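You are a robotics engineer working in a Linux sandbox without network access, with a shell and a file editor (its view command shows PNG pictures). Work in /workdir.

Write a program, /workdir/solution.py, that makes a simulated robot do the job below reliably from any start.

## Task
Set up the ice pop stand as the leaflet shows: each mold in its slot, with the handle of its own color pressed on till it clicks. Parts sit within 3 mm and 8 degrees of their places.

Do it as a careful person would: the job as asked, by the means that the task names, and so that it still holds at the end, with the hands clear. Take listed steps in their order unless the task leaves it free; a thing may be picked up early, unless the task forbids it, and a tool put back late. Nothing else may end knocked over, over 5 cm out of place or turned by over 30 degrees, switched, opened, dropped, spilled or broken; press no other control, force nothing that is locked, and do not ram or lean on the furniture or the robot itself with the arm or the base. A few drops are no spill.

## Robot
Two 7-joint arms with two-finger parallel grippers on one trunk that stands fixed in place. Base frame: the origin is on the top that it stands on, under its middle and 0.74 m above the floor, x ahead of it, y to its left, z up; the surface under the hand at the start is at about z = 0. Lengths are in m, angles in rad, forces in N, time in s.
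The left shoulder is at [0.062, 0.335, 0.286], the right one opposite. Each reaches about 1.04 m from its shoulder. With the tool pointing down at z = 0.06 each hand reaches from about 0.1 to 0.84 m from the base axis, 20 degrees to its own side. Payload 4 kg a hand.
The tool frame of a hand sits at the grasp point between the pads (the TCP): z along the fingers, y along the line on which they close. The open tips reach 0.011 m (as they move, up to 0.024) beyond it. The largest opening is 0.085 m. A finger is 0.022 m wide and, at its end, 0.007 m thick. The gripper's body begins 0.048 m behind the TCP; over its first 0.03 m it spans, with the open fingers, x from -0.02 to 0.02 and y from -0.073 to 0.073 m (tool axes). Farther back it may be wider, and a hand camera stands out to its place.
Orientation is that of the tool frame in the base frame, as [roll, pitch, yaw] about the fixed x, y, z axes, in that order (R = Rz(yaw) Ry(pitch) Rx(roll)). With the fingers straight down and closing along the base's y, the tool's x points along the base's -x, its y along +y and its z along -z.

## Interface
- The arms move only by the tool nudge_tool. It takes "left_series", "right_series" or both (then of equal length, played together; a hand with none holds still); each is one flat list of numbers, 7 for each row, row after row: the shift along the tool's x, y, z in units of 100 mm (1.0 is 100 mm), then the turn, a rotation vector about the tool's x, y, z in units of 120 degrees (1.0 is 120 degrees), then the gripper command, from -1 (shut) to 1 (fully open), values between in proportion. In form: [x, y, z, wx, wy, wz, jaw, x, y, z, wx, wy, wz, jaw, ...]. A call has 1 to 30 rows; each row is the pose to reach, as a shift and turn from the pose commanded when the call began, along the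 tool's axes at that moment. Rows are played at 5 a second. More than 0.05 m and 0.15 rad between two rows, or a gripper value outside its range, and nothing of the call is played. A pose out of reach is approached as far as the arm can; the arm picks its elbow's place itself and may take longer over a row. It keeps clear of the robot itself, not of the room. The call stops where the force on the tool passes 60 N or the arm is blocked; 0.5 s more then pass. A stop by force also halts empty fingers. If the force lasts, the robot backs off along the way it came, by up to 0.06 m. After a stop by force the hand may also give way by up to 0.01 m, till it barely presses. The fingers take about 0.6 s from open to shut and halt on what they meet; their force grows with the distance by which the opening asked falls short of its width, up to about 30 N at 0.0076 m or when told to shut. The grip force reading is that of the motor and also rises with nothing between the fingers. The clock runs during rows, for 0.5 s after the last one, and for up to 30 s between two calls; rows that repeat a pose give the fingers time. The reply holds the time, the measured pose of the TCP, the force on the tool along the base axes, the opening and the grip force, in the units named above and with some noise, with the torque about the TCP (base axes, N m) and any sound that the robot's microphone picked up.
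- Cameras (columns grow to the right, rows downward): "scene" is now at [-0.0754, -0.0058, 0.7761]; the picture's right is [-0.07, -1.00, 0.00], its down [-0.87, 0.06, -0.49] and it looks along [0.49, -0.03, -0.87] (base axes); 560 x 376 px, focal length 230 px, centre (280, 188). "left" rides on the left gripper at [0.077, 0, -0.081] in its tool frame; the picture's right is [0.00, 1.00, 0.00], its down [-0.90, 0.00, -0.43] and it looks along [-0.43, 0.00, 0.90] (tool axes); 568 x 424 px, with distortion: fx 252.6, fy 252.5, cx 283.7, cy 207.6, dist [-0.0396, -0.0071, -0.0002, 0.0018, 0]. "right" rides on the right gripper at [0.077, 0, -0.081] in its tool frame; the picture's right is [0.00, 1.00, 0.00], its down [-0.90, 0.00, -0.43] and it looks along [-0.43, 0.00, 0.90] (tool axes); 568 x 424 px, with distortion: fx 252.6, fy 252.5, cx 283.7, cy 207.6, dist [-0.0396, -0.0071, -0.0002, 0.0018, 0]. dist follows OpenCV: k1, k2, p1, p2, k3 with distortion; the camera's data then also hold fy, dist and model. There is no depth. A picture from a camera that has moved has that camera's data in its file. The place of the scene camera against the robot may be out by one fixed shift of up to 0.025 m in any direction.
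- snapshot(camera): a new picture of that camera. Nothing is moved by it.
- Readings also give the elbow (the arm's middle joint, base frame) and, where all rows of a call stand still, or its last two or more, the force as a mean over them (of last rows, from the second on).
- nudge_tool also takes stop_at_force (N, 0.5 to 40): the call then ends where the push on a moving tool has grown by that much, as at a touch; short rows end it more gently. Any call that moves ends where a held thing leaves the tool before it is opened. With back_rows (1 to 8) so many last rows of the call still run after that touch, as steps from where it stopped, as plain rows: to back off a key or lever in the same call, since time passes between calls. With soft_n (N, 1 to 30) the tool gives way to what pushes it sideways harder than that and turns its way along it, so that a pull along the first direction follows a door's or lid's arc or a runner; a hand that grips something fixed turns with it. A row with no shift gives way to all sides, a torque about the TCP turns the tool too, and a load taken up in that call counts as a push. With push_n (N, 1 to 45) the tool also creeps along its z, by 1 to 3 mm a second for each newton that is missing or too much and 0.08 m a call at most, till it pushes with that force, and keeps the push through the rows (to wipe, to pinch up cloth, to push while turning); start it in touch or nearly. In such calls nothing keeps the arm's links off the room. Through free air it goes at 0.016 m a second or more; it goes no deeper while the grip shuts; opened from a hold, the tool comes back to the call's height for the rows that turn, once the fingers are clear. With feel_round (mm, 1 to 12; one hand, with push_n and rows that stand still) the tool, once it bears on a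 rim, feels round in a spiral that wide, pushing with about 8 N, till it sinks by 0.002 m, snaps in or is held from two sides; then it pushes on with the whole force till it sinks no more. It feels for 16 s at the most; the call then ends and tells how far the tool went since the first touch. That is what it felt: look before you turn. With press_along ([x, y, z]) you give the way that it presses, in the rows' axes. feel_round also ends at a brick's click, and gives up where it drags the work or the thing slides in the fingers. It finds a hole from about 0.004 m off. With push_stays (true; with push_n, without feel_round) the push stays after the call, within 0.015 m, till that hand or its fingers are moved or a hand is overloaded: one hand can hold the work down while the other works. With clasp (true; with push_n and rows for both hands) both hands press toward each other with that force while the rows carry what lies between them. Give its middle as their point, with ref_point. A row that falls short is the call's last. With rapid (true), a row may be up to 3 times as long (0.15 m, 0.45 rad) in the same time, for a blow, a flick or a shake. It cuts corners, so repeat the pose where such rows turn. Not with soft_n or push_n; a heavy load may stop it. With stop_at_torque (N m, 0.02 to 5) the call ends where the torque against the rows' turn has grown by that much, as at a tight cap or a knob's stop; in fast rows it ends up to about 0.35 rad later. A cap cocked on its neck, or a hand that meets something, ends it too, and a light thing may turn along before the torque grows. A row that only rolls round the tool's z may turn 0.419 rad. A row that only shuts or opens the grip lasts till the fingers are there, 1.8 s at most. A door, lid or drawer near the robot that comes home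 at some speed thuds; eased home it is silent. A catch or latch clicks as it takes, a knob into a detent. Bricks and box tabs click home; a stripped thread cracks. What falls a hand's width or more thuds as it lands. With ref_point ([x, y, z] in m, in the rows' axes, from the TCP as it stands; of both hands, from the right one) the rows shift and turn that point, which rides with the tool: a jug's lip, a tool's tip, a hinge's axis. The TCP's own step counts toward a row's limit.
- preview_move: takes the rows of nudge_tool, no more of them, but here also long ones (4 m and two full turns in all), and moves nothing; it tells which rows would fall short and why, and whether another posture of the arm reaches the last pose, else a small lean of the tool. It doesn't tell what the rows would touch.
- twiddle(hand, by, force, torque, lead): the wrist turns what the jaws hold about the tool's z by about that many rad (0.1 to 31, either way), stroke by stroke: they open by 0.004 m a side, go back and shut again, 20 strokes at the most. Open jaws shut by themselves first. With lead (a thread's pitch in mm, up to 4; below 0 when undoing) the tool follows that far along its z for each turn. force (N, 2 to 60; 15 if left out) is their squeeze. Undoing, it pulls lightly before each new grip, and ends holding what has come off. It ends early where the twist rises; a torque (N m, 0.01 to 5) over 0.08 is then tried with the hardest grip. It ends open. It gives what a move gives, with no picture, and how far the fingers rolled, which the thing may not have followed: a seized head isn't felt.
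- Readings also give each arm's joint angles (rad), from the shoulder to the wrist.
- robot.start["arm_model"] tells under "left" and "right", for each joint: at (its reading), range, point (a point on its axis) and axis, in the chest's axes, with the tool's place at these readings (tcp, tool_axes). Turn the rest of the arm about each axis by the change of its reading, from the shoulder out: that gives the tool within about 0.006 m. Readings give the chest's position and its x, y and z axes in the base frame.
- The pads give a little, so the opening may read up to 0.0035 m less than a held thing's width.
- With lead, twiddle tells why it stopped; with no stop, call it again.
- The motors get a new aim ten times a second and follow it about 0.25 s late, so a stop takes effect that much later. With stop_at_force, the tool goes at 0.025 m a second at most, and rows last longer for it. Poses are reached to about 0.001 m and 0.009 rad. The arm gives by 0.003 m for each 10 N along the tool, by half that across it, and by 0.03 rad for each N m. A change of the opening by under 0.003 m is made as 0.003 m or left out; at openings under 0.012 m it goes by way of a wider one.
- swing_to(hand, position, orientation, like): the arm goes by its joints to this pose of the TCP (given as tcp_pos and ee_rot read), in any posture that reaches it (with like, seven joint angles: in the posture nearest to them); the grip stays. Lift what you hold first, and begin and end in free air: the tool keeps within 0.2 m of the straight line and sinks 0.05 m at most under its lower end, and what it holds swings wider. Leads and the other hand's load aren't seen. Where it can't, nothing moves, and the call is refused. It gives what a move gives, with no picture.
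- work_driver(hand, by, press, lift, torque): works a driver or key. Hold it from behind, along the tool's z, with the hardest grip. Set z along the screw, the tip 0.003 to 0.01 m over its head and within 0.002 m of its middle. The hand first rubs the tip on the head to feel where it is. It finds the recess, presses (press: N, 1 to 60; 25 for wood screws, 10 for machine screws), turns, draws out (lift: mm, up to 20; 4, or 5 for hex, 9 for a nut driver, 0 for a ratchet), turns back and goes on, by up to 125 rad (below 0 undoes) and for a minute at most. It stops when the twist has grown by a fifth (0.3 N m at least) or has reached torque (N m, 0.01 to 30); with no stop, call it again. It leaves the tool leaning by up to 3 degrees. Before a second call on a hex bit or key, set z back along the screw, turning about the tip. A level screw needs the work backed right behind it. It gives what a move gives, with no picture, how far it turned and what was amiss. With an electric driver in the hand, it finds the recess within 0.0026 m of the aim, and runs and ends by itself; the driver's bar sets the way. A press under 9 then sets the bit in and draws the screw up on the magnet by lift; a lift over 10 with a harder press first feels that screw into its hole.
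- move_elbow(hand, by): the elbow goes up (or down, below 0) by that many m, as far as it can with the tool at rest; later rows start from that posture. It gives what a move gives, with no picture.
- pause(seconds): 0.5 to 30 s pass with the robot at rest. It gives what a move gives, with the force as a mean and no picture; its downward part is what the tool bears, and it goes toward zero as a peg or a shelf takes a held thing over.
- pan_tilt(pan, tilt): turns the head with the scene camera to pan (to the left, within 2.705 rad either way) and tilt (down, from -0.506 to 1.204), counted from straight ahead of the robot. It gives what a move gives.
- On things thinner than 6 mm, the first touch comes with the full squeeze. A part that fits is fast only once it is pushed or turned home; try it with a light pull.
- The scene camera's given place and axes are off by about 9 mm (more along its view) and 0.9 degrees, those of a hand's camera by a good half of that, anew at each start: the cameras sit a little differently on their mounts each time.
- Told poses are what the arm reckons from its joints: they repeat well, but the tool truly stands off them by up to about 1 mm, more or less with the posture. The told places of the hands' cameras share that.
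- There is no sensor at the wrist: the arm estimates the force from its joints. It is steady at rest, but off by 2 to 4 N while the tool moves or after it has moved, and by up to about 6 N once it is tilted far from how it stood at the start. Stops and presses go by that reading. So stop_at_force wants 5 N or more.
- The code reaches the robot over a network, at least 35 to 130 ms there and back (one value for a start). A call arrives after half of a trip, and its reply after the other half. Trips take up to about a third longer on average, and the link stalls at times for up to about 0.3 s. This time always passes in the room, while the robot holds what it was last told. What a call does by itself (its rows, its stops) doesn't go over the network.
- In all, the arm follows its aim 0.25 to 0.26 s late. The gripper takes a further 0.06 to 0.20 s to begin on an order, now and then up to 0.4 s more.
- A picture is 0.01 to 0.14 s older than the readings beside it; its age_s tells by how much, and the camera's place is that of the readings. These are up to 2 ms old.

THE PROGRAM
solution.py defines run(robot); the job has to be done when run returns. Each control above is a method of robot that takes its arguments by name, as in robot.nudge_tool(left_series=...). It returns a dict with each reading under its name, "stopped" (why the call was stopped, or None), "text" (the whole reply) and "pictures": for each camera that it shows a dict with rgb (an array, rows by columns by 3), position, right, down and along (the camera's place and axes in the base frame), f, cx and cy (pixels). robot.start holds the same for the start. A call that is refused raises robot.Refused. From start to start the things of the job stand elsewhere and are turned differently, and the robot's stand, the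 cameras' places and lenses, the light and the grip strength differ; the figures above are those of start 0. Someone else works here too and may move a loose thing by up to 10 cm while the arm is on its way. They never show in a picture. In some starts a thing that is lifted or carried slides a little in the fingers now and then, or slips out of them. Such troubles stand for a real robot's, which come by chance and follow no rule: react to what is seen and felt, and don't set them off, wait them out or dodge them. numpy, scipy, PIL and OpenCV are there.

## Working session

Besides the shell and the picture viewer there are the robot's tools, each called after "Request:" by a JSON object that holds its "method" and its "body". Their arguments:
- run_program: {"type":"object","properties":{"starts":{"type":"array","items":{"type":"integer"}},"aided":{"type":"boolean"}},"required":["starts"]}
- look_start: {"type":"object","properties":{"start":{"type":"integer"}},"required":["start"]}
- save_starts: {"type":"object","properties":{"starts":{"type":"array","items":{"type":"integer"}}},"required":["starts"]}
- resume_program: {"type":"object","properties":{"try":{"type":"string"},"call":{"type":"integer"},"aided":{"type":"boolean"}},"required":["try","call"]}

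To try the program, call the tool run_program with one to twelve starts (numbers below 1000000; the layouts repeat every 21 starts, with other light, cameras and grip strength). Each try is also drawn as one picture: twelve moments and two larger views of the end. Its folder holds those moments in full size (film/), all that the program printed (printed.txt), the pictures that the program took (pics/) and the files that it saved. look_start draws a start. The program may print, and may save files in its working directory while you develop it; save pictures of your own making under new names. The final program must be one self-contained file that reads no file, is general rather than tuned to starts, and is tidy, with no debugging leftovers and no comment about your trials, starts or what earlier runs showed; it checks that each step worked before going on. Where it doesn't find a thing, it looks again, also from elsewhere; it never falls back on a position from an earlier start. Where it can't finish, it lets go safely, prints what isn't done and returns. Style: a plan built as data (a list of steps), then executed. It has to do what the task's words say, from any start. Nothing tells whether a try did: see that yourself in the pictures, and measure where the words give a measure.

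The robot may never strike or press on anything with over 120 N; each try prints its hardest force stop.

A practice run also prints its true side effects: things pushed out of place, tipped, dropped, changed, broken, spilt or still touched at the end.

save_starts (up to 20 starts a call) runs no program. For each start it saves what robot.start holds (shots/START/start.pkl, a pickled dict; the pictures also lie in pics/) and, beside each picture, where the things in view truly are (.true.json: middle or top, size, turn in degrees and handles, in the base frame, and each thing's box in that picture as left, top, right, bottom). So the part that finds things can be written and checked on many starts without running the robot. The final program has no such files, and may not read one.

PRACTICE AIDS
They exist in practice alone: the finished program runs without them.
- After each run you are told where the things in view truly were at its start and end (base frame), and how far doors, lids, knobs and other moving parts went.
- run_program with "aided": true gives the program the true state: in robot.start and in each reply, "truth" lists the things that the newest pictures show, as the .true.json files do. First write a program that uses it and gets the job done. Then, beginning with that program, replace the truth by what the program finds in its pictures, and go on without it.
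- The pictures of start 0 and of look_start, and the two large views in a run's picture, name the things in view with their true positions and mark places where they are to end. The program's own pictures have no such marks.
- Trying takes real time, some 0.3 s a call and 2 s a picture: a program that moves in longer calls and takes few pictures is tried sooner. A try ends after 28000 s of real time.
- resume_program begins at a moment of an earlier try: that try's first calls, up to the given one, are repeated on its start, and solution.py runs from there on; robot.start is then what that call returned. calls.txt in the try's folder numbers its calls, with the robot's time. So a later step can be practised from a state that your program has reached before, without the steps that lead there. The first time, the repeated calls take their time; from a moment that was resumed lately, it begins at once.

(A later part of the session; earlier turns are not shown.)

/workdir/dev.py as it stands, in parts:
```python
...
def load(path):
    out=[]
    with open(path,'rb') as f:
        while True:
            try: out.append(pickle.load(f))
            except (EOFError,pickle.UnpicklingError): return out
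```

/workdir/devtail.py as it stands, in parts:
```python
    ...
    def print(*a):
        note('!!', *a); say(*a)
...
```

Request:
{"method": "run_program", "body": {"starts": [1,3,4,14], "aided": true}}

```text
start 1: the program ran to its end; ended at 734 s after 446 calls; force stops 0; side effects: none; picture: runs/011_start1/film.png
truly, at the start (base frame, m): ice pop mold middle [0.372, 0.46, 0.045], turned -90.0 degrees; ice pop mold middle [0.288, 0.46, 0.045], turned -90.0 degrees; ice pop mold middle [0.372, 0.284, 0.045], turned -90.0 degrees; ice pop mold middle [0.178, 0.313, 0.041], turned 155.0 degrees; ice pop mold middle [0.339, 0.353, 0.045], turned -88.0 degrees; ice pop handle middle [0.379, -0.216, 0.055], turned -88.0 degrees; ice pop handle middle [0.268, -0.361, 0.019], turned 1.0 degrees; ice pop handle middle [0.294, -0.265, 0.022], turned -137.0 degrees; ice pop handle middle [0.391, -0.335, 0.023], turned 164.0 degrees; ice pop handle middle [0.329, -0.107, 0.023], turned -12.0 degrees; ice pop handle middle [0.132, -0.134, 0.019], turned 41.0 degrees; leaflet middle [0.577, 0.137, 0.133], turned -81.0 degrees; parts tray middle [0.337, -0.217, 0.018], turned -88.0 degrees; parts tray middle [0.33, 0.372, 0.007], turned -90.0 degrees; ice pop stand middle [0.315, 0.087, 0.024], turned -90.0 degrees
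truly, at the end (base frame, m): ice pop mold middle [0.346, 0.16, 0.049], turned -90.0 degrees; ice pop mold middle [0.346, 0.088, 0.049], turned -90.0 degrees; ice pop mold middle [0.346, 0.016, 0.049], turned -90.0 degrees; ice pop mold middle [0.283, 0.16, 0.049], turned -90.0 degrees; ice pop mold middle [0.284, 0.088, 0.049], turned -90.0 degrees; ice pop mold middle [0.284, 0.017, 0.049], turned -90.0 degrees; ice pop handle middle [0.346, 0.16, 0.086], turned -90.0 degrees; ice pop handle middle [0.346, 0.088, 0.086], turned 90.0 degrees; ice pop handle middle [0.346, 0.016, 0.086], turned 90.0 degrees; ice pop handle middle [0.283, 0.16, 0.086], turned 90.0 degrees; ice pop handle middle [0.284, 0.088, 0.086], turned 91.0 degrees; ice pop handle middle [0.284, 0.017, 0.086], turned -90.0 degrees; parts tray middle [0.33, 0.372, 0.007], turned -90.0 degrees; parts tray middle [0.336, -0.217, 0.018], turned -89.0 degrees; ice pop stand middle [0.315, 0.088, 0.024], turned -90.0 degrees
press the front row's handles on: the purple handle has slid in the fingers

start 3: the program did not end by itself; ended at 35325 s after 113603 calls; force stops 0; side effects: pops mold green on the floor; picture: runs/011_start3/film.png
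truly, at the start (base frame, m): ice pop mold middle [0.372, 0.46, 0.045], turned -90.0 degrees; ice pop mold middle [0.169, 0.378, 0.041], turned -94.0 degrees; ice pop mold middle [0.332, 0.281, 0.045], turned 90.0 degrees; ice pop mold middle [0.279, 0.408, 0.045], turned -176.0 degrees; ice pop mold middle [0.165, 0.285, 0.041], turned 176.0 degrees; ice pop mold middle [0.372, 0.372, 0.045], turned -90.0 degrees; ice pop handle middle [0.372, -0.198, 0.055], turned -90.0 degrees; ice pop handle middle [0.257, -0.358, 0.019], turned -60.0 degrees; ice pop handle middle [0.221, -0.199, 0.014], turned 109.0 degrees; ice pop handle middle [0.308, -0.212, 0.023], turned 124.0 degrees; ice pop handle middle [0.351, -0.135, 0.023], turned 11.0 degrees; ice pop handle middle [0.212, -0.118, 0.019], turned 175.0 degrees; leaflet middle [0.576, 0.07, 0.133], turned -82.0 degrees; parts tray middle [0.33, -0.198, 0.018], turned -90.0 degrees; parts tray middle [0.33, 0.372, 0.007], turned -90.0 degrees; ice pop stand middle [0.315, 0.087, 0.024], turned -90.0 degrees
truly, at the end (base frame, m): ice pop mold middle [0.345, 0.16, 0.049], turned -90.0 degrees; ice pop mold middle [0.346, 0.088, 0.049], turned 90.0 degrees; ice pop mold middle [0.346, 0.015, 0.049], turned 90.0 degrees; ice pop mold middle [0.284, 0.088, 0.049], turned -90.0 degrees; ice pop mold middle [0.284, 0.015, 0.049], turned -91.0 degrees; ice pop handle middle [0.372, -0.198, 0.055], turned -90.0 degrees; ice pop handle middle [0.257, -0.358, 0.019], turned -60.0 degrees; ice pop handle middle [0.221, -0.199, 0.014], turned 109.0 degrees; ice pop handle middle [0.308, -0.212, 0.023], turned 124.0 degrees; ice pop handle middle [0.351, -0.135, 0.023], turned 11.0 degrees; ice pop handle middle [0.212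, -0.118, 0.019], turned 175.0 degrees; parts tray middle [0.33, -0.198, 0.018], turned -90.0 degrees; ice pop stand middle [0.315, 0.087, 0.024], turned -90.0 degrees; leaflet middle [0.576, 0.07, 0.133], turned -82.0 degrees
put the front row's molds in: the green mold slipped out of the hand
put the front row's molds in: the green mold slipped out of the hand
put the front row's molds in: no part of this step can be picked up
put the front row's molds in: no part of this step can be picked up
put the front row's molds in: no part of this step can be picked up
put the front row's molds in: no part of this step can be picked up
put the front row's molds in: no part of this step can be picked up
put the front row's molds in: no part of this step can be picked up

start 4: the program ran to its end; ended at 776 s after 464 calls; force stops 0; side effects: none; picture: runs/011_start4/film.png
truly, at the start (base frame, m): ice pop mold middle [0.374, 0.277, 0.045], turned -91.0 degrees; ice pop mold middle [0.265, 0.302, 0.045], turned 74.0 degrees; ice pop mold middle [0.33, 0.1, 0.045], turned 180.0 degrees; ice pop mold middle [0.125, 0.141, 0.041], turned -157.0 degrees; ice pop mold middle [0.288, 0.191, 0.045], turned -91.0 degrees; ice pop mold middle [0.372, 0.189, 0.045], turned -91.0 degrees; ice pop handle middle [0.344, -0.296, 0.023], turned -83.0 degrees; ice pop handle middle [0.288, -0.486, 0.055], turned -90.0 degrees; ice pop handle middle [0.233, -0.578, 0.019], turned -105.0 degrees; ice pop handle middle [0.385, -0.552, 0.017], turned 164.0 degrees; ice pop handle middle [0.303, -0.417, 0.023], turned 6.0 degrees; ice pop handle middle [0.22, -0.421, 0.019], turned -39.0 degrees; parts tray middle [0.33, -0.398, 0.018], turned -90.0 degrees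; leaflet middle [0.579, -0.162, 0.133], turned -82.0 degrees; ice pop stand middle [0.315, -0.113, 0.024], turned -90.0 degrees; parts tray middle [0.33, 0.19, 0.007], turned -91.0 degrees
truly, at the end (base frame, m): ice pop mold middle [0.346, -0.041, 0.049], turned -90.0 degrees; ice pop mold middle [0.346, -0.113, 0.049], turned 90.0 degrees; ice pop mold middle [0.347, -0.185, 0.049], turned 90.0 degrees; ice pop mold middle [0.285, -0.041, 0.049], turned 90.0 degrees; ice pop mold middle [0.284, -0.113, 0.049], turned 90.0 degrees; ice pop mold middle [0.284, -0.185, 0.049], turned 90.0 degrees; ice pop handle middle [0.346, -0.041, 0.086], turned 90.0 degrees; ice pop handle middle [0.346, -0.113, 0.086], turned -90.0 degrees; ice pop handle middle [0.347, -0.185, 0.086], turned 90.0 degrees; ice pop handle middle [0.285, -0.041, 0.086], turned -90.0 degrees; ice pop handle middle [0.284, -0.113, 0.086], turned 90.0 degrees; ice pop handle middle [0.284, -0.185, 0.086], turned 90.0 degrees; parts tray middle [0.329, -0.398, 0.018], turned -90.0 degrees
truly, parts that move: tall freezer door turns from 0 (shut) to 112 (open) degrees: 0 at the start, 0 to 0 on the way, 0 at the end
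put the back row's molds in: no longer in place: orange mold

start 14: the program ran to its end; ended at 1537 s after 777 calls; force stops 0; side effects: none; picture: runs/011_start14/film.png
truly, at the start (base frame, m): ice pop mold middle [0.383, 0.274, 0.045], turned -93.0 degrees; ice pop mold middle [0.19, 0.163, 0.041], turned 108.0 degrees; ice pop mold middle [0.331, 0.195, 0.045], turned -166.0 degrees; ice pop mold middle [0.265, 0.124, 0.045], turned -99.0 degrees; ice pop mold middle [0.122, 0.259, 0.041], turned -61.0 degrees; ice pop mold middle [0.328, 0.087, 0.045], turned 83.0 degrees; ice pop handle middle [0.351, -0.378, 0.023], turned -87.0 degrees; ice pop handle middle [0.261, -0.462, 0.027], turned 177.0 degrees; ice pop handle middle [0.257, -0.56, 0.019], turned -25.0 degrees; ice pop handle middle [0.392, -0.446, 0.023], turned -134.0 degrees; ice pop handle middle [0.351, -0.293, 0.023], turned -67.0 degrees; ice pop handle middle [0.225, -0.394, 0.017], turned 76.0 degrees; leaflet middle [0.575, -0.138, 0.133], turned -90.0 degrees; parts tray middle [0.333, -0.394, 0.018], turned -88.0 degrees; ice pop stand middle [0.315, -0.113, 0.024], turned -90.0 degrees; parts tray middle [0.336, 0.189, 0.007], turned -93.0 degrees
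truly, at the end (base frame, m): ice pop mold middle [0.347, -0.041, 0.049], turned -90.0 degrees; ice pop mold middle [0.347, -0.113, 0.049], turned 90.0 degrees; ice pop mold middle [0.346, -0.185, 0.049], turned -90.0 degrees; ice pop mold middle [0.284, -0.041, 0.049], turned -90.0 degrees; ice pop mold middle [0.284, -0.113, 0.049], turned 90.0 degrees; ice pop mold middle [0.284, -0.184, 0.049], turned 90.0 degrees; ice pop handle middle [0.347, -0.041, 0.086], turned 90.0 degrees; ice pop handle middle [0.347, -0.113, 0.086], turned 90.0 degrees; ice pop handle middle [0.346, -0.185, 0.086], turned 90.0 degrees; ice pop handle middle [0.284, -0.041, 0.086], turned 90.0 degrees; ice pop handle middle [0.284, -0.113, 0.086], turned 90.0 degrees; ice pop handle middle [0.284, -0.184, 0.086], turned 90.0 degrees; parts tray middle [0.333, -0.395, 0.018], turned -88.0 degrees; ice pop stand middle [0.315, -0.113, 0.024], turned -90.0 degrees; leaflet middle [0.575, -0.138, 0.133], turned -90.0 degrees
put the front row's molds in: the blue mold slipped out of the hand
put the front row's molds in: no longer in place: green mold, blue mold
press the back row's handles on: the yellow handle cannot be made out in the hand
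press the back row's handles on: the yellow handle cannot be made out in the hand
press the back row's handles on: the yellow handle cannot be made out in the hand
press the back row's handles on: the orange handle is not in its seat
```

```bash
cd /workdir; du -sh runs/011_*; df -h /workdir | tail -1; ls runs/011_start3 | head; wc -l runs/011_start3/notes.txt runs/011_start3/calls.txt; grep -n '!!' runs/011_start3/notes.txt | head -20
```

```text
145M	runs/011_start1
280M	runs/011_start14
772M	runs/011_start3
147M	runs/011_start4
/dev/vda        252G  3.8G   78G   5% /
calls.pkl
calls.txt
film
film.png
notes.txt
pics
printed.txt
solution.py
    373 runs/011_start3/notes.txt
  38873 runs/011_start3/calls.txt
  39246 total
112:[163 13] !! put the front row's molds in: the green mold slipped out of the hand
127:[205 16] !! put the front row's molds in: the green mold slipped out of the hand
165:[400 37] !! put the front row's molds in: no part of this step can be picked up
202:[599 59] !! put the front row's molds in: no part of this step can be picked up
235:[775 82] !! put the front row's molds in: no part of this step can be picked up
271:[974 106] !! put the front row's molds in: no part of this step can be picked up
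307:[1156 125] !! put the front row's molds in: no part of this step can be picked up
342:[1352 148] !! put the front row's molds in: no part of this step can be picked up
```

```bash
cd /workdir && sed -n 100,135p runs/011_start3/notes.txt | cut -c1-220; echo ...; tail -32 runs/011_start3/notes.txt | cut -c1-200; sed -n 1480,1540p runs/011_start3/calls.txt | cut -c1-200; tail -4 runs/011_start3/calls.txt | cut -c1-300
```

```text
[142 12]   hold blue mold [ 0.4  0.3  0.  -0.2 -0.2 -0.3] 0.84 [93] 25.5
[146 12]   hold blue mold [-0.6 -0.1  0.1  0.2 -0.8  0.3] 0.82 [90] 25.5
[146 12]   stand [ 0.6 -0.4 -0.   0.  -0.  -0.3] 0.89 [104]
[149 12]   hold blue mold [ 0.1 -0.3 -0.3  0.   0.5 -0.4] 0.87 [91] 25.5
[149 12]   stand [-0.1  0.2  0.  -0.  -0.   0. ] 0.88 [70]
[151 12]   seat stopped in row 11  [-0.2  0.4  1.7 -0.1  0.   0.3] [-0.5  1.4  0.2]
[154 12]   seated blue mold [ 0.4 -0.2  0.1  0.2  0.6 -0.2] 0.81 [63]
[154 12] pick green mold left 1.4 width 26 36 at [-2.   0.  42.4] tool z [-0.2  0.  -1. ] [278.  407.2  46.3]
[157 12]   target green mold [ 0.6  1.7 -0.4 -0.8 -0.8 -0.2] 0.8 [100]
[159 13]   target green mold [ 0.2  0.3 -0.   0.  -0.5  0.1] 0.83 [100 118]
[161 13]   down None [ 0.2 -0.2  0.4  0.   0.1 -0.1]
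[162 13]   shut 25.5 26.0 [-0.3 -0.9  0.3]
[163 13] !! put the front row's molds in: the green mold slipped out of the hand
[167 13] looking at [279.4 409.1   0. ] left ['green mold']
[173 13] search green mold [266.7 383.7  24. ] [ 0. -1.  0.] 0.87 [104  89  76]
[173 15] pick green mold right 8.7 width 42 52 at [ 4.2 19.6 -6.9] tool z [ 0.1  0.1 -1. ] [266.7 383.7  24. ]
[177 15]   target green mold [-0.8 -0.4  0.5  0.8 -1.8  0.4] 0.84 [113]
[179 15]   target green mold [ 0.   0.6  2.4  1.5 -2.5  0.2] 0.88 [114 119]
[181 15]   down None [-0.2 -0.9 -0.2 -0.  -0.1 -0.1]
[182 15]   shut 44.4 41.6 [-0.8 -0.4 -0.2]
[185 15]   hold green mold [-2.7 -0.3  5.7  0.4  1.2  0.7] 0.68 [120] 44.4
[185 15] hand over at [199.4 346.6 206.7] [-0.1  0.3 -0.9] [-0.5 -0.8 -0.3] 0.0
[192 16]   hold green mold [ 2.2  1.2 -4.5 -5.2 -0.5 -0.7] 0.5 [115  77] 44.4
[195 16]   hold green mold [-0.2  0.   0.  -8.1 -2.2 -1.3] 0.7 [104  80] 44.4
[197 16]   down None [-0.2  0.6  0.  -0.1  0.1  0.3]
[198 16]   shut 25.5 26.0 [-1.   1.5 -2.3]
[202 16]   hold green mold [-0.6  1.9 -1.  -0.8 -0.7 -1.5] 0.8 [108  84] 25.5
[205 16] !! put the front row's molds in: the green mold slipped out of the hand
[207 16] looking at [222.1 370.6   0. ] left ['green mold']
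[213 17] search green mold [524.9 -12.5  32.5] [ 0.5 -0.7 -0.5] 0.43 [10  0  0]
[213 17] looking at [524.9 -12.5   0. ] right ['green mold']
[220 18] looking at [409.9  76.6   0. ] left ['green mold']
[227 19] looking at [ 409.9 -133.4    0. ] right ['green mold']
[234 20] looking at [ 589.9 -303.4    0. ] right ['green mold']
[241 20] looking at [409.9 286.6   0. ] left ['green mold']
[247 21] search green mold [497.2 236.4  64.8] [ 0.3 -0.2 -0.9] 0.05 [16  0  0]
...
[1352 148] !! put the front row's molds in: no part of this step can be picked up
[1353 149] looking at [699.7 500.9   0. ] left ['green mold']
[1362 149] looking at [589.9 456.6   0. ] left ['green mold']
[1369 150] looking at [409.9 496.6   0. ] left ['green mold']
[1375 151] search green mold [413.  319.8 165.4] [-0.1 -0.  -1. ] 0.2 [0 7 0]
[1375 151] looking at [409.9 286.6   0. ] left ['green mold']
[1381 151] search green mold [516.1  94.9  57.6] [-0.  -0.9 -0.3] 0.19 [ 0 26  0]
[1381 151] looking at [409.9  76.6   0. ] left ['green mold']
[1388 152] looking at [129.9 496.6   0. ] left ['green mold']
[1394 153] search green mold [465.  271.5  78.1] [-0.7  0.6  0.5] 0.21 [0 7 0]
[1394 153] looking at [129.9 286.6   0. ] left ['green mold']
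[1401 154] looking at [ 409.9 -133.4    0. ] right ['green mold']
[1407 154] search green mold [531.3  -7.   28.8] [ 0.6  0.4 -0.6] 0.26 [ 9 16  6]
[1407 154] looking at [531.3  -7.    0. ] right ['green mold']
[1413 155] search green mold [ 704.3 -193.   104. ] [ 0.7 -0.7 -0.1] 0.39 [ 0 27  0]
[1413 155] looking at [ 704.3 -193.     0. ] right ['green mold']
[1422 156] looking at [ 589.9 -303.4    0. ] right ['green mold']
[1428 157] looking at [ 409.9 -343.4    0. ] right ['green mold']
[1434 158] search green mold [ 296.8 -216.7   34.8] [-0.2  0.6 -0.8] 0.37 [ 3 17  0]
[1434 158] looking at [ 129.9 -133.4    0. ] right ['green mold']
[1440 158] search green mold [ 338.1 -161.8   62.1] [0.2 0.6 0.8] 0.12 [2 1 0]
[1440 158] looking at [ 129.9 -343.4    0. ] right ['green mold']
[1449 159] looking at [129.9  76.6   0. ] left ['green mold']
[1457 160] search green mold [ 264.8 -111.8   96.8] [ 0.5 -0.8 -0.3] 0.17 [7 0 0]
[1457 160] looking at [ 704.3 -193.     0. ] left ['green mold']
[1466 161] looking at [ 589.9 -303.4    0. ] left ['green mold']
[1474 161] looking at [ 409.9 -133.4    0. ] left ['green mold']
[1480 162] search green mold [533.7   0.6  29.2] [-0.3 -0.6  0.7] 0.28 [ 8 16  3]
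[1480 162] looking at [533.7   0.6   0. ] left ['green mold']
[1490 164] looking at [409.9  76.6   0. ] right ['green mold']
[1498 165] looking at [409.9 286.6   0. ] right ['green mold']
[1505 165] looking at [ 409.9 -343.4    0. ] left ['green mold']
1480 3761.4 s snapshot
1481 3763.6 s swing_to
1482 3768.1 s swing_to
1483 3772.8 s swing_to
1484 3772.9 s snapshot
1485 3775.3 s swing_to
1486 3778.0 s swing_to
1487 3778.0 s snapshot
1488 3780.9 s swing_to
1489 3787.6 s swing_to
1490 3787.6 s snapshot
1491 3791.7 s swing_to
1492 3793.2 s swing_to
1493 3796.5 s swing_to
1494 3796.6 s snapshot
1495 3799.2 s swing_to
1496 3799.3 s snapshot
1497 3804.3 s swing_to
1498 3804.3 s snapshot
1499 3810.2 s swing_to
1500 3810.2 s snapshot
1501 3813.1 s swing_to
1502 3813.1 s snapshot
1503 3815.4 s swing_to
1504 3819.9 s swing_to
1505 3819.9 s snapshot
1506 3823.5 s swing_to
1507 3825.8 s swing_to
1508 3827.6 s swing_to
1509 3830.5 s swing_to
1510 3830.5 s snapshot
1511 3834.9 s swing_to
1512 3835.0 s snapshot
1513 3836.8 s swing_to
1514 3839.6 s swing_to
1515 3841.0 s nudge_tool
1516 3841.8 s nudge_tool
1517 3842.7 s nudge_tool
1518 3843.5 s nudge_tool
1519 3844.3 s nudge_tool
1520 3845.2 s nudge_tool
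1521 3846.0 s nudge_tool
1522 3846.8 s nudge_tool
1523 3847.7 s nudge_tool
1524 3848.5 s nudge_tool
1525 3849.3 s nudge_tool
1526 3850.2 s nudge_tool
1527 3851.0 s nudge_tool
1528 3851.9 s nudge_tool
1529 3852.7 s nudge_tool
1530 3853.6 s nudge_tool
1531 3854.4 s nudge_tool
1532 3855.2 s nudge_tool
1533 3856.1 s nudge_tool
1534 3856.9 s nudge_tool
1535 3857.7 s nudge_tool
1536 3858.6 s nudge_tool
1537 3859.4 s nudge_tool
1538 3860.2 s nudge_tool
1539 3861.1 s nudge_tool
1540 3861.9 s nudge_tool
38870 35322.7 s nudge_tool
38871 35323.5 s nudge_tool
38872 35324.4 s nudge_tool
38873 35325.2 s nudge_tool
```

View /workdir/runs/011_start3/film.png

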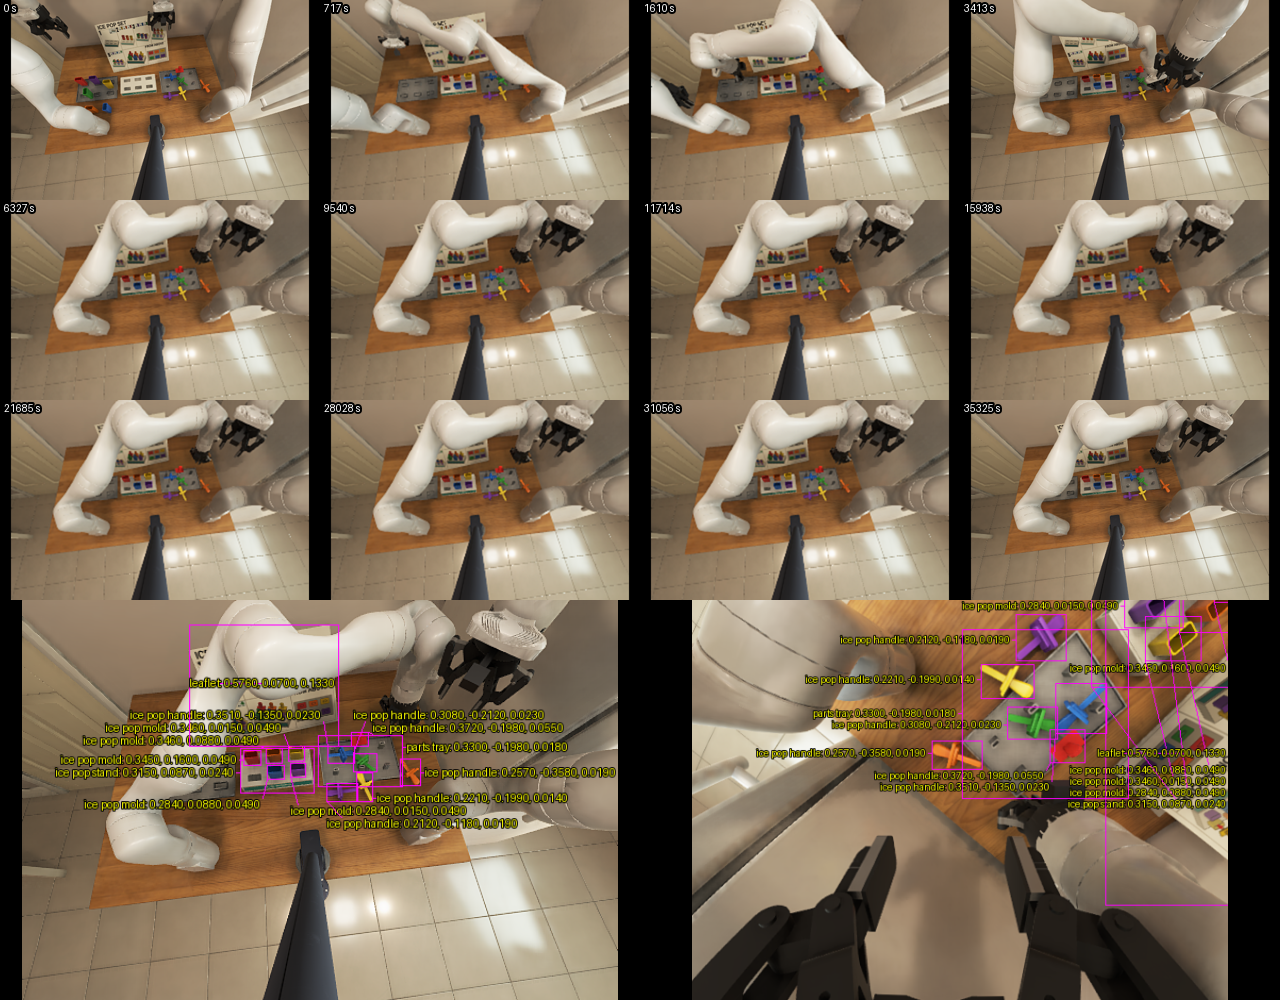

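```bash
cd /workdir && cat > t20.py <<'E'
import pickle,sys,numpy as np
np.set_printoptions(precision=3,suppress=True,linewidth=200)
def it(path):
    with open(path,'rb') as f:
        while True:
            try: yield pickle.load(f)
            except (EOFError,pickle.UnpicklingError): return
if __name__=='__main__':
    run=sys.argv[1]; rng=[tuple(map(int,a.split('-'))) for a in sys.argv[2:]]
    n=-1
    for name,a,r,t in it(f'runs/{run}/calls.pkl'):
        if isinstance(r,dict): n+=1
        if n>max(b for _,b in rng): break
        if not any(lo<=n<=hi for lo,hi in rng): continue
        if not isinstance(r,dict): print(n,'REFUSED',name,a.get('hand'),r[:250]); continue
        hand=a.get('hand') or a.get('camera') or ('left' if 'left_series' in a else 'right')
        s=f"{n} {r.get('clock')} {name} {hand} rows={len(a.get(hand+'_series',[]))//7}"
        for h in ('left','right'):
            if h+'_tcp_pos' in r: s+=f" | {np.array(r[h+'_tcp_pos'])} g={r[h+'_finger_gap']*1000:.1f}"
        print(s, str(r.get('stopped'))[:90], r.get('heard') or '')
E
python3 t20.py 011_start3 160-166 183-207 1512-1517
```

```text
160 284.8 nudge_tool left rows=1 | [0.288 0.41  0.127] g=36.8 | [0.284 0.089 0.213] g=37.3 None 
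161 287.0 nudge_tool left rows=8 | [0.281 0.409 0.089] g=36.8 | [0.284 0.089 0.213] g=37.3 None 
162 288.5 nudge_tool left rows=3 | [0.281 0.409 0.089] g=25.5 | [0.284 0.089 0.213] g=37.3 None 
163 290.2 nudge_tool left rows=6 | [0.281 0.409 0.134] g=0.0 | [0.284 0.089 0.213] g=37.3 stopped in row 6 (left hand): the held thing left the tool; the commanded pose is now the  
164 291.6 nudge_tool left rows=3 | [0.281 0.409 0.134] g=12.0 | [0.284 0.089 0.213] g=37.3 None 
165 292.3 nudge_tool left rows=1 | [0.281 0.409 0.134] g=12.0 | [0.284 0.089 0.213] g=37.3 None 
166 293.7 nudge_tool left rows=4 | [0.281 0.409 0.214] g=12.0 | [0.284 0.089 0.213] g=37.3 None 
183 328.8 nudge_tool right rows=6 | [0.34 0.52 0.3 ] g=12.0 | [0.262 0.39  0.092] g=44.4 None 
184 330.4 nudge_tool right rows=5 | [0.34 0.52 0.3 ] g=12.0 | [0.234 0.389 0.167] g=44.4 None 
185 None snapshot right rows=0 None 
186 336.7 swing_to right rows=0 | [0.34 0.52 0.3 ] g=12.0 | [0.321 0.29  0.399] g=44.4 None 
187 339.2 swing_to right rows=0 | [0.34 0.52 0.3 ] g=12.0 | [0.199 0.347 0.207] g=44.4 None 
188 340.8 nudge_tool left rows=3 | [0.34 0.52 0.3 ] g=40.7 | [0.2   0.347 0.207] g=44.4 None 
189 343.5 swing_to left rows=0 | [0.157 0.861 0.314] g=40.7 | [0.199 0.347 0.207] g=44.4 None 
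190 346.0 swing_to left rows=0 | [0.257 0.457 0.215] g=40.7 | [0.2   0.347 0.207] g=44.4 None 
191 None snapshot right rows=0 None 
192 None snapshot left rows=0 None 
193 347.4 nudge_tool left rows=2 | [0.242 0.433 0.212] g=40.7 | [0.2   0.347 0.207] g=44.4 None 
194 None snapshot right rows=0 None 
195 None snapshot left rows=0 None 
196 348.8 nudge_tool left rows=2 | [0.24  0.428 0.215] g=40.7 | [0.2   0.347 0.207] g=44.4 None 
197 350.9 nudge_tool left rows=8 | [0.22  0.396 0.202] g=40.7 | [0.2   0.347 0.207] g=44.4 None 
198 352.4 nudge_tool left rows=3 | [0.22  0.397 0.202] g=25.5 | [0.199 0.347 0.208] g=43.9 None 
199 353.8 nudge_tool right rows=3 | [0.22  0.396 0.202] g=25.5 | [0.2   0.347 0.207] g=56.4 None 
200 355.1 nudge_tool right rows=4 | [0.22  0.396 0.202] g=25.5 | [0.209 0.326 0.274] g=56.4 None 
201 None snapshot right rows=0 None 
202 None snapshot left rows=0 None 
203 358.2 swing_to right rows=0 | [0.22  0.397 0.202] g=25.5 | [ 0.428 -0.007  0.349] g=56.4 None 
204 360.9 swing_to right rows=0 | [0.22  0.396 0.202] g=25.5 | [ 0.341 -0.32   0.4  ] g=56.4 None 
205 362.6 swing_to left rows=0 | [0.24  0.396 0.215] g=0.0 | [ 0.341 -0.32   0.4  ] g=56.4 stopped (left hand): the held thing left the tool; the commanded pose is now the measured  thud
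206 364.0 nudge_tool left rows=3 | [0.24  0.396 0.215] g=12.0 | [ 0.341 -0.32   0.4  ] g=56.4 None thud, thud
207 None snapshot scene rows=0 None 
1512 None snapshot left rows=0 None 
1513 3836.8 swing_to right rows=0 | [ 0.42  -0.276  0.171] g=12.0 | [ 0.22  -0.319  0.4  ] g=56.4 None 
1513 REFUSED swing_to left it found no way there; nothing moved
1514 3839.6 swing_to left rows=0 | [ 0.371 -0.297  0.149] g=12.0 | [ 0.22  -0.319  0.4  ] g=56.4 None 
1514 REFUSED swing_to left it found no way there; nothing moved
1514 REFUSED swing_to left it found no way there; nothing moved
1515 3841.0 nudge_tool left rows=6 | [ 0.367 -0.302  0.152] g=12.0 | [ 0.22  -0.319  0.4  ] g=56.4 None 
1515 REFUSED swing_to left it found no way there; nothing moved
1515 REFUSED swing_to left it found no way there; nothing moved
1516 3841.8 nudge_tool left rows=5 | [ 0.367 -0.302  0.152] g=12.0 | [ 0.22  -0.319  0.4  ] g=56.4 None 
1516 REFUSED swing_to left it found no way there; nothing moved
1516 REFUSED swing_to left it found no way there; nothing moved
1517 3842.7 nudge_tool left rows=5 | [ 0.367 -0.302  0.152] g=12.0 | [ 0.22  -0.319  0.4  ] g=56.4 None 
1517 REFUSED swing_to left it found no way there; nothing moved
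1517 REFUSED swing_to left it found no way there; nothing moved
```

```bash
cd /workdir && python3 - <<'E'
from t20 import it
for k in (1,4,14):
    ts=[t for *_,t in it(f'runs/011_start{k}/calls.pkl')]
    print(k,len(ts),ts[-1]-ts[0])
E
grep -n -B12 -A14 'blue mold slipped' runs/011_start14/notes.txt | cut -c1-200; tail -3 runs/011_start1/notes.txt
```

```text
1 447 501.8402876853943
4 465 529.0435135364532
14 778 936.854944229126
89-[124 13]   hold purple mold [ 0.2 -0.3  0.3  0.5  0.  -0.5] 0.87 [84] 25.5
90-[124 13]   stand [ 0.3 -0.8  0.   0.  -0.   0.2] 0.66 [88]
91-[126 13]   seat stopped in row 11  [ 0.4 -0.   0.3  0.1 -0.   0. ] [ 0.3 -0.3  0.8]
92-[129 13]   seated purple mold [ 0.1 -0.  -0.8 -0.1  0.2 -0.1] 0.82 [57]
93-[129 13] pick blue mold right 2.0 width 26 36 at [ 3.9 -0.  41.8] tool z [-0.2  0.3 -0.9] [120.2 257.6  38.6]
94-[135 13]   around green mold [0. 0. 0. 0. 0. 0.] 0.0 [0]
95-[135 13]   target blue mold [ 1.3  0.8  2.5  0.2 -0.1 -0. ] 0.9 [102]
96-[137 13]   around green mold [0. 0. 0. 0. 0. 0.] 0.0 [0 0]
97-[137 13]   target blue mold [ 0.7 -0.5  0.6  0.6  0.2 -0. ] 0.92 [102 120]
98-[139 13]   down None [ 0.1 -0.9 -0.3  0.   0.1 -0.1]
99-[140 13]   shut 25.5 26.0 [-1.   0.8 -0.1]
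100-[143 13]   hold blue mold [ 1.   0.  -6.3  0.3  0.5 -0.6] 0.89 [87] 25.5
101:[145 13] !! put the front row's molds in: the blue mold slipped out of the hand
102-[147 13] looking at [160.2 128.4   0. ] left ['blue mold']
103-[155 14] search blue mold [175.9 125.7   6.4] [-1.   0.   0.1] 0.18 [ 0 38 13]
104-[155 14] looking at [ 362.9 -275.8   20. ] right ['blue mold']
105-[161 15] search blue mold [ 521.3 -102.2   77.7] [ 0.6  0.6 -0.5] 0.37 [28  0  0]
106-[161 15] looking at [ 521.3 -102.2    0. ] right ['blue mold']
107-[169 16] search blue mold [235.6  87.4  38.5] [-0.6  0.5 -0.6] 0.51 [23 15  0]
108-[169 16] looking at [235.6  87.4   0. ] left ['blue mold']
109-[175 17] looking at [426.2 106.3   0. ] left ['blue mold']
110-[181 18] search blue mold [241.3 121.9  39.8] [-0.8  0.  -0.6] 0.34 [ 0 14  3]
111-[181 18] looking at [147.8 318.5   0. ] left ['blue mold']
112-[189 19] search blue mold [172.3 123.6   7.2] [-1.   0.1  0. ] 0.29 [23  0 52]
113-[189 19] looking at [ 144.5 -101.5    0. ] right ['blue mold']
114-[195 20] search blue mold [187.4  94.8  34.7] [ 0.2  0.8 -0.6] 0.61 [53  0 25]
115-[195 21] pick blue mold right 5.4 width 42 52 at [ -0.    8.8 -14.1] tool z [ 0.1 -0.1 -1. ] [187.4  94.8  34.7]
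[444 30]   seated green handle [-0.7 -0.2  0.7 -0.2 -0.5  0. ] 0.95 [67 78 50]
[444 30]   seated blue handle [-0.1 -0.5  0.7  0.1 -0.1  0.2] 0.94 [76 60 53]
[444 30]   seated purple handle [-0.6  0.3  0.6  0.1 -0.3 -0.4] 0.93 [66 24 50]
```

```bash
cd /workdir && head -42 runs/011_start14/notes.txt | cut -c1-170
```

```text
[15 3] calibrated left [-2.6 -4.5  2.  -0.5 -0.5  0.1] [ 315.2 -112.8   -0.4] [0.8 0.8 0.9 0.7 0.8] [100. 100. 100.]
[27 4] calibrated right [-5.1  0.1 -0.5  0.4 -0.1 -0.2] [ 315.2 -113.2    0.4] [1.  0.9 0.8 1.  1. ] [80.8 74.5 65.9]
[29 4] leaflet [ 582.2 -140.7    0. ] ['red', 'orange', 'yellow', 'green', 'blue', 'purple'] 0.9019561
[35 5] tray [ 333.2 -394.4    2.2] 0.69202113
[35 5] search red mold [ 347.6 -381.3    8.7] [-1.  -0.  -0.2] 0.4 [34 34 17]
[35 6] search orange mold [ 266.6 -457.9   31.2] [-0.  -0.9 -0.4] 0.38 [24 16 41]
[35 6] search yellow mold [ 254.3 -561.2   23.1] [0.3 0.7 0.6] 0.35 [23 13 33]
[35 6] search green mold [ 390.8 -443.1   12.7] [-0.7  0.7 -0.1] 0.3 [30 11 28]
[35 6] search blue mold [ 354.5 -293.    23.1] [-0.9 -0.4  0.2] 0.3 [31 24 16]
[35 7] search purple mold [ 230.9 -398.    25.1] [-0.9 -0.  -0.4] 0.33 [40 15 19]
[35 7] search red handle [ 350.1 -377.9   23.3] [-1.  -0.1 -0.3] 0.91 [89 85 86]
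[35 7] search orange handle [ 261.3 -463.4   28.3] [0.1 1.  0. ] 0.89 [ 85  67 105]
[35 7] search yellow handle [ 257.6 -561.    19.8] [-0.4 -0.9 -0.3] 0.88 [ 63  45 103]
[35 7] search green handle [ 391.4 -445.8   23.5] [-0.7  0.7 -0.3] 0.89 [ 75 103 107]
[35 7] search blue handle [ 349.5 -293.5   23.4] [-0.9 -0.4 -0.3] 0.9 [103  96  84]
[35 7] search purple handle [ 224.9 -395.1   17.3] [ 1.  -0.2  0. ] 0.85 [98 50 66]
[41 8] tray [335.2 188.3  -3.8] 0.83360994
[41 8] search red mold [383.7 274.   44.1] [0. 0. 1.] 0.84 [67 60 50]
[41 8] search orange mold [191.3 163.3  39.4] [ 0.1 -0.   1. ] 0.64 [48 61 37]
[41 9] search yellow mold [331.1 195.5  40.6] [0. 0. 1.] 0.61 [31 48 43]
[41 9] search green mold [265.6 124.2  40.9] [0. 0. 1.] 0.74 [49 40 70]
[41 9] search blue mold [122.  260.2  38.3] [ 0. -0.  1.] 0.76 [76 61 75]
[41 9] search purple mold [327.4  86.7  45.1] [-0.  0.  1.] 0.93 [64 67 80]
[41 9] leaflet aligned [ 582.2 -140.7    0. ] [ 572.2 -136.5    0.8] [60 31  0 15 38  0 43] [91 31  0 59 52  0 44]
[41 9] pick yellow mold left 0.6 width 26 36 at [-0.   0.  42.6] tool z [-0. -0. -1.] [331.1 195.5  40.6]
[44 9]   around red mold [-0.   0.  -0.   0.2  0.3  0. ] 0.7 [23]
[44 9]   around orange mold [0. 0. 0. 0. 0. 0.] 0.0 [0]
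[44 9]   target yellow mold [ 1.1 -0.4  2.5  0.4  0.9  0.2] 0.81 [92]
[44 9]   around green mold [-1.3 -0.8  1.5  2.5  0.2 -2.5] 0.66 [119]
[44 9]   around purple mold [-0.5  1.1  0.3  0.4  0.6 -0.4] 0.9 [120]
[46 10]   around red mold [-0.1  0.1 -0.   0.2  0.2  0.1] 0.8 [23 18]
[46 10]   around orange mold [0. 0. 0. 0. 0. 0.] 0.0 [0 0]
[46 10]   target yellow mold [-1.5 -0.2  1.8  0.3 -1.   0.3] 0.95 [ 92 110]
[46 10]   around green mold [-0.5  0.9  1.  -0.9  0.5 -0.7] 0.66 [119 120]
[46 10]   around purple mold [-0.2  0.2 -0.2  0.3 -0.1 -0.3] 0.9 [120 120]
[48 10]   down None [-0.2 -0.1  0.1  0.2  0.2 -0. ]
[49 10]   shut 25.5 26.0 [0.7 0.3 0. ]
[52 10]   hold yellow mold [ 0.6 -0.4  1.5 -0.3 -1.5 -0.8] 0.75 [83] 25.5
[54 10]   hold yellow mold [-0.1  0.4 -1.8  0.1  1.4  0.6] 0.87 [84] 25.5
[54 10]   stand [-0.5 -0.5  0.  -0.   0.  -0.4] 0.69 [167]
[57 10]   hold yellow mold [ 0.2 -0.7  0.3  0.3  1.3  0.2] 0.65 [86] 25.5
[57 10]   stand [ 0.5 -0.1  0.   0.   0.   0. ] 0.78 [153]
```

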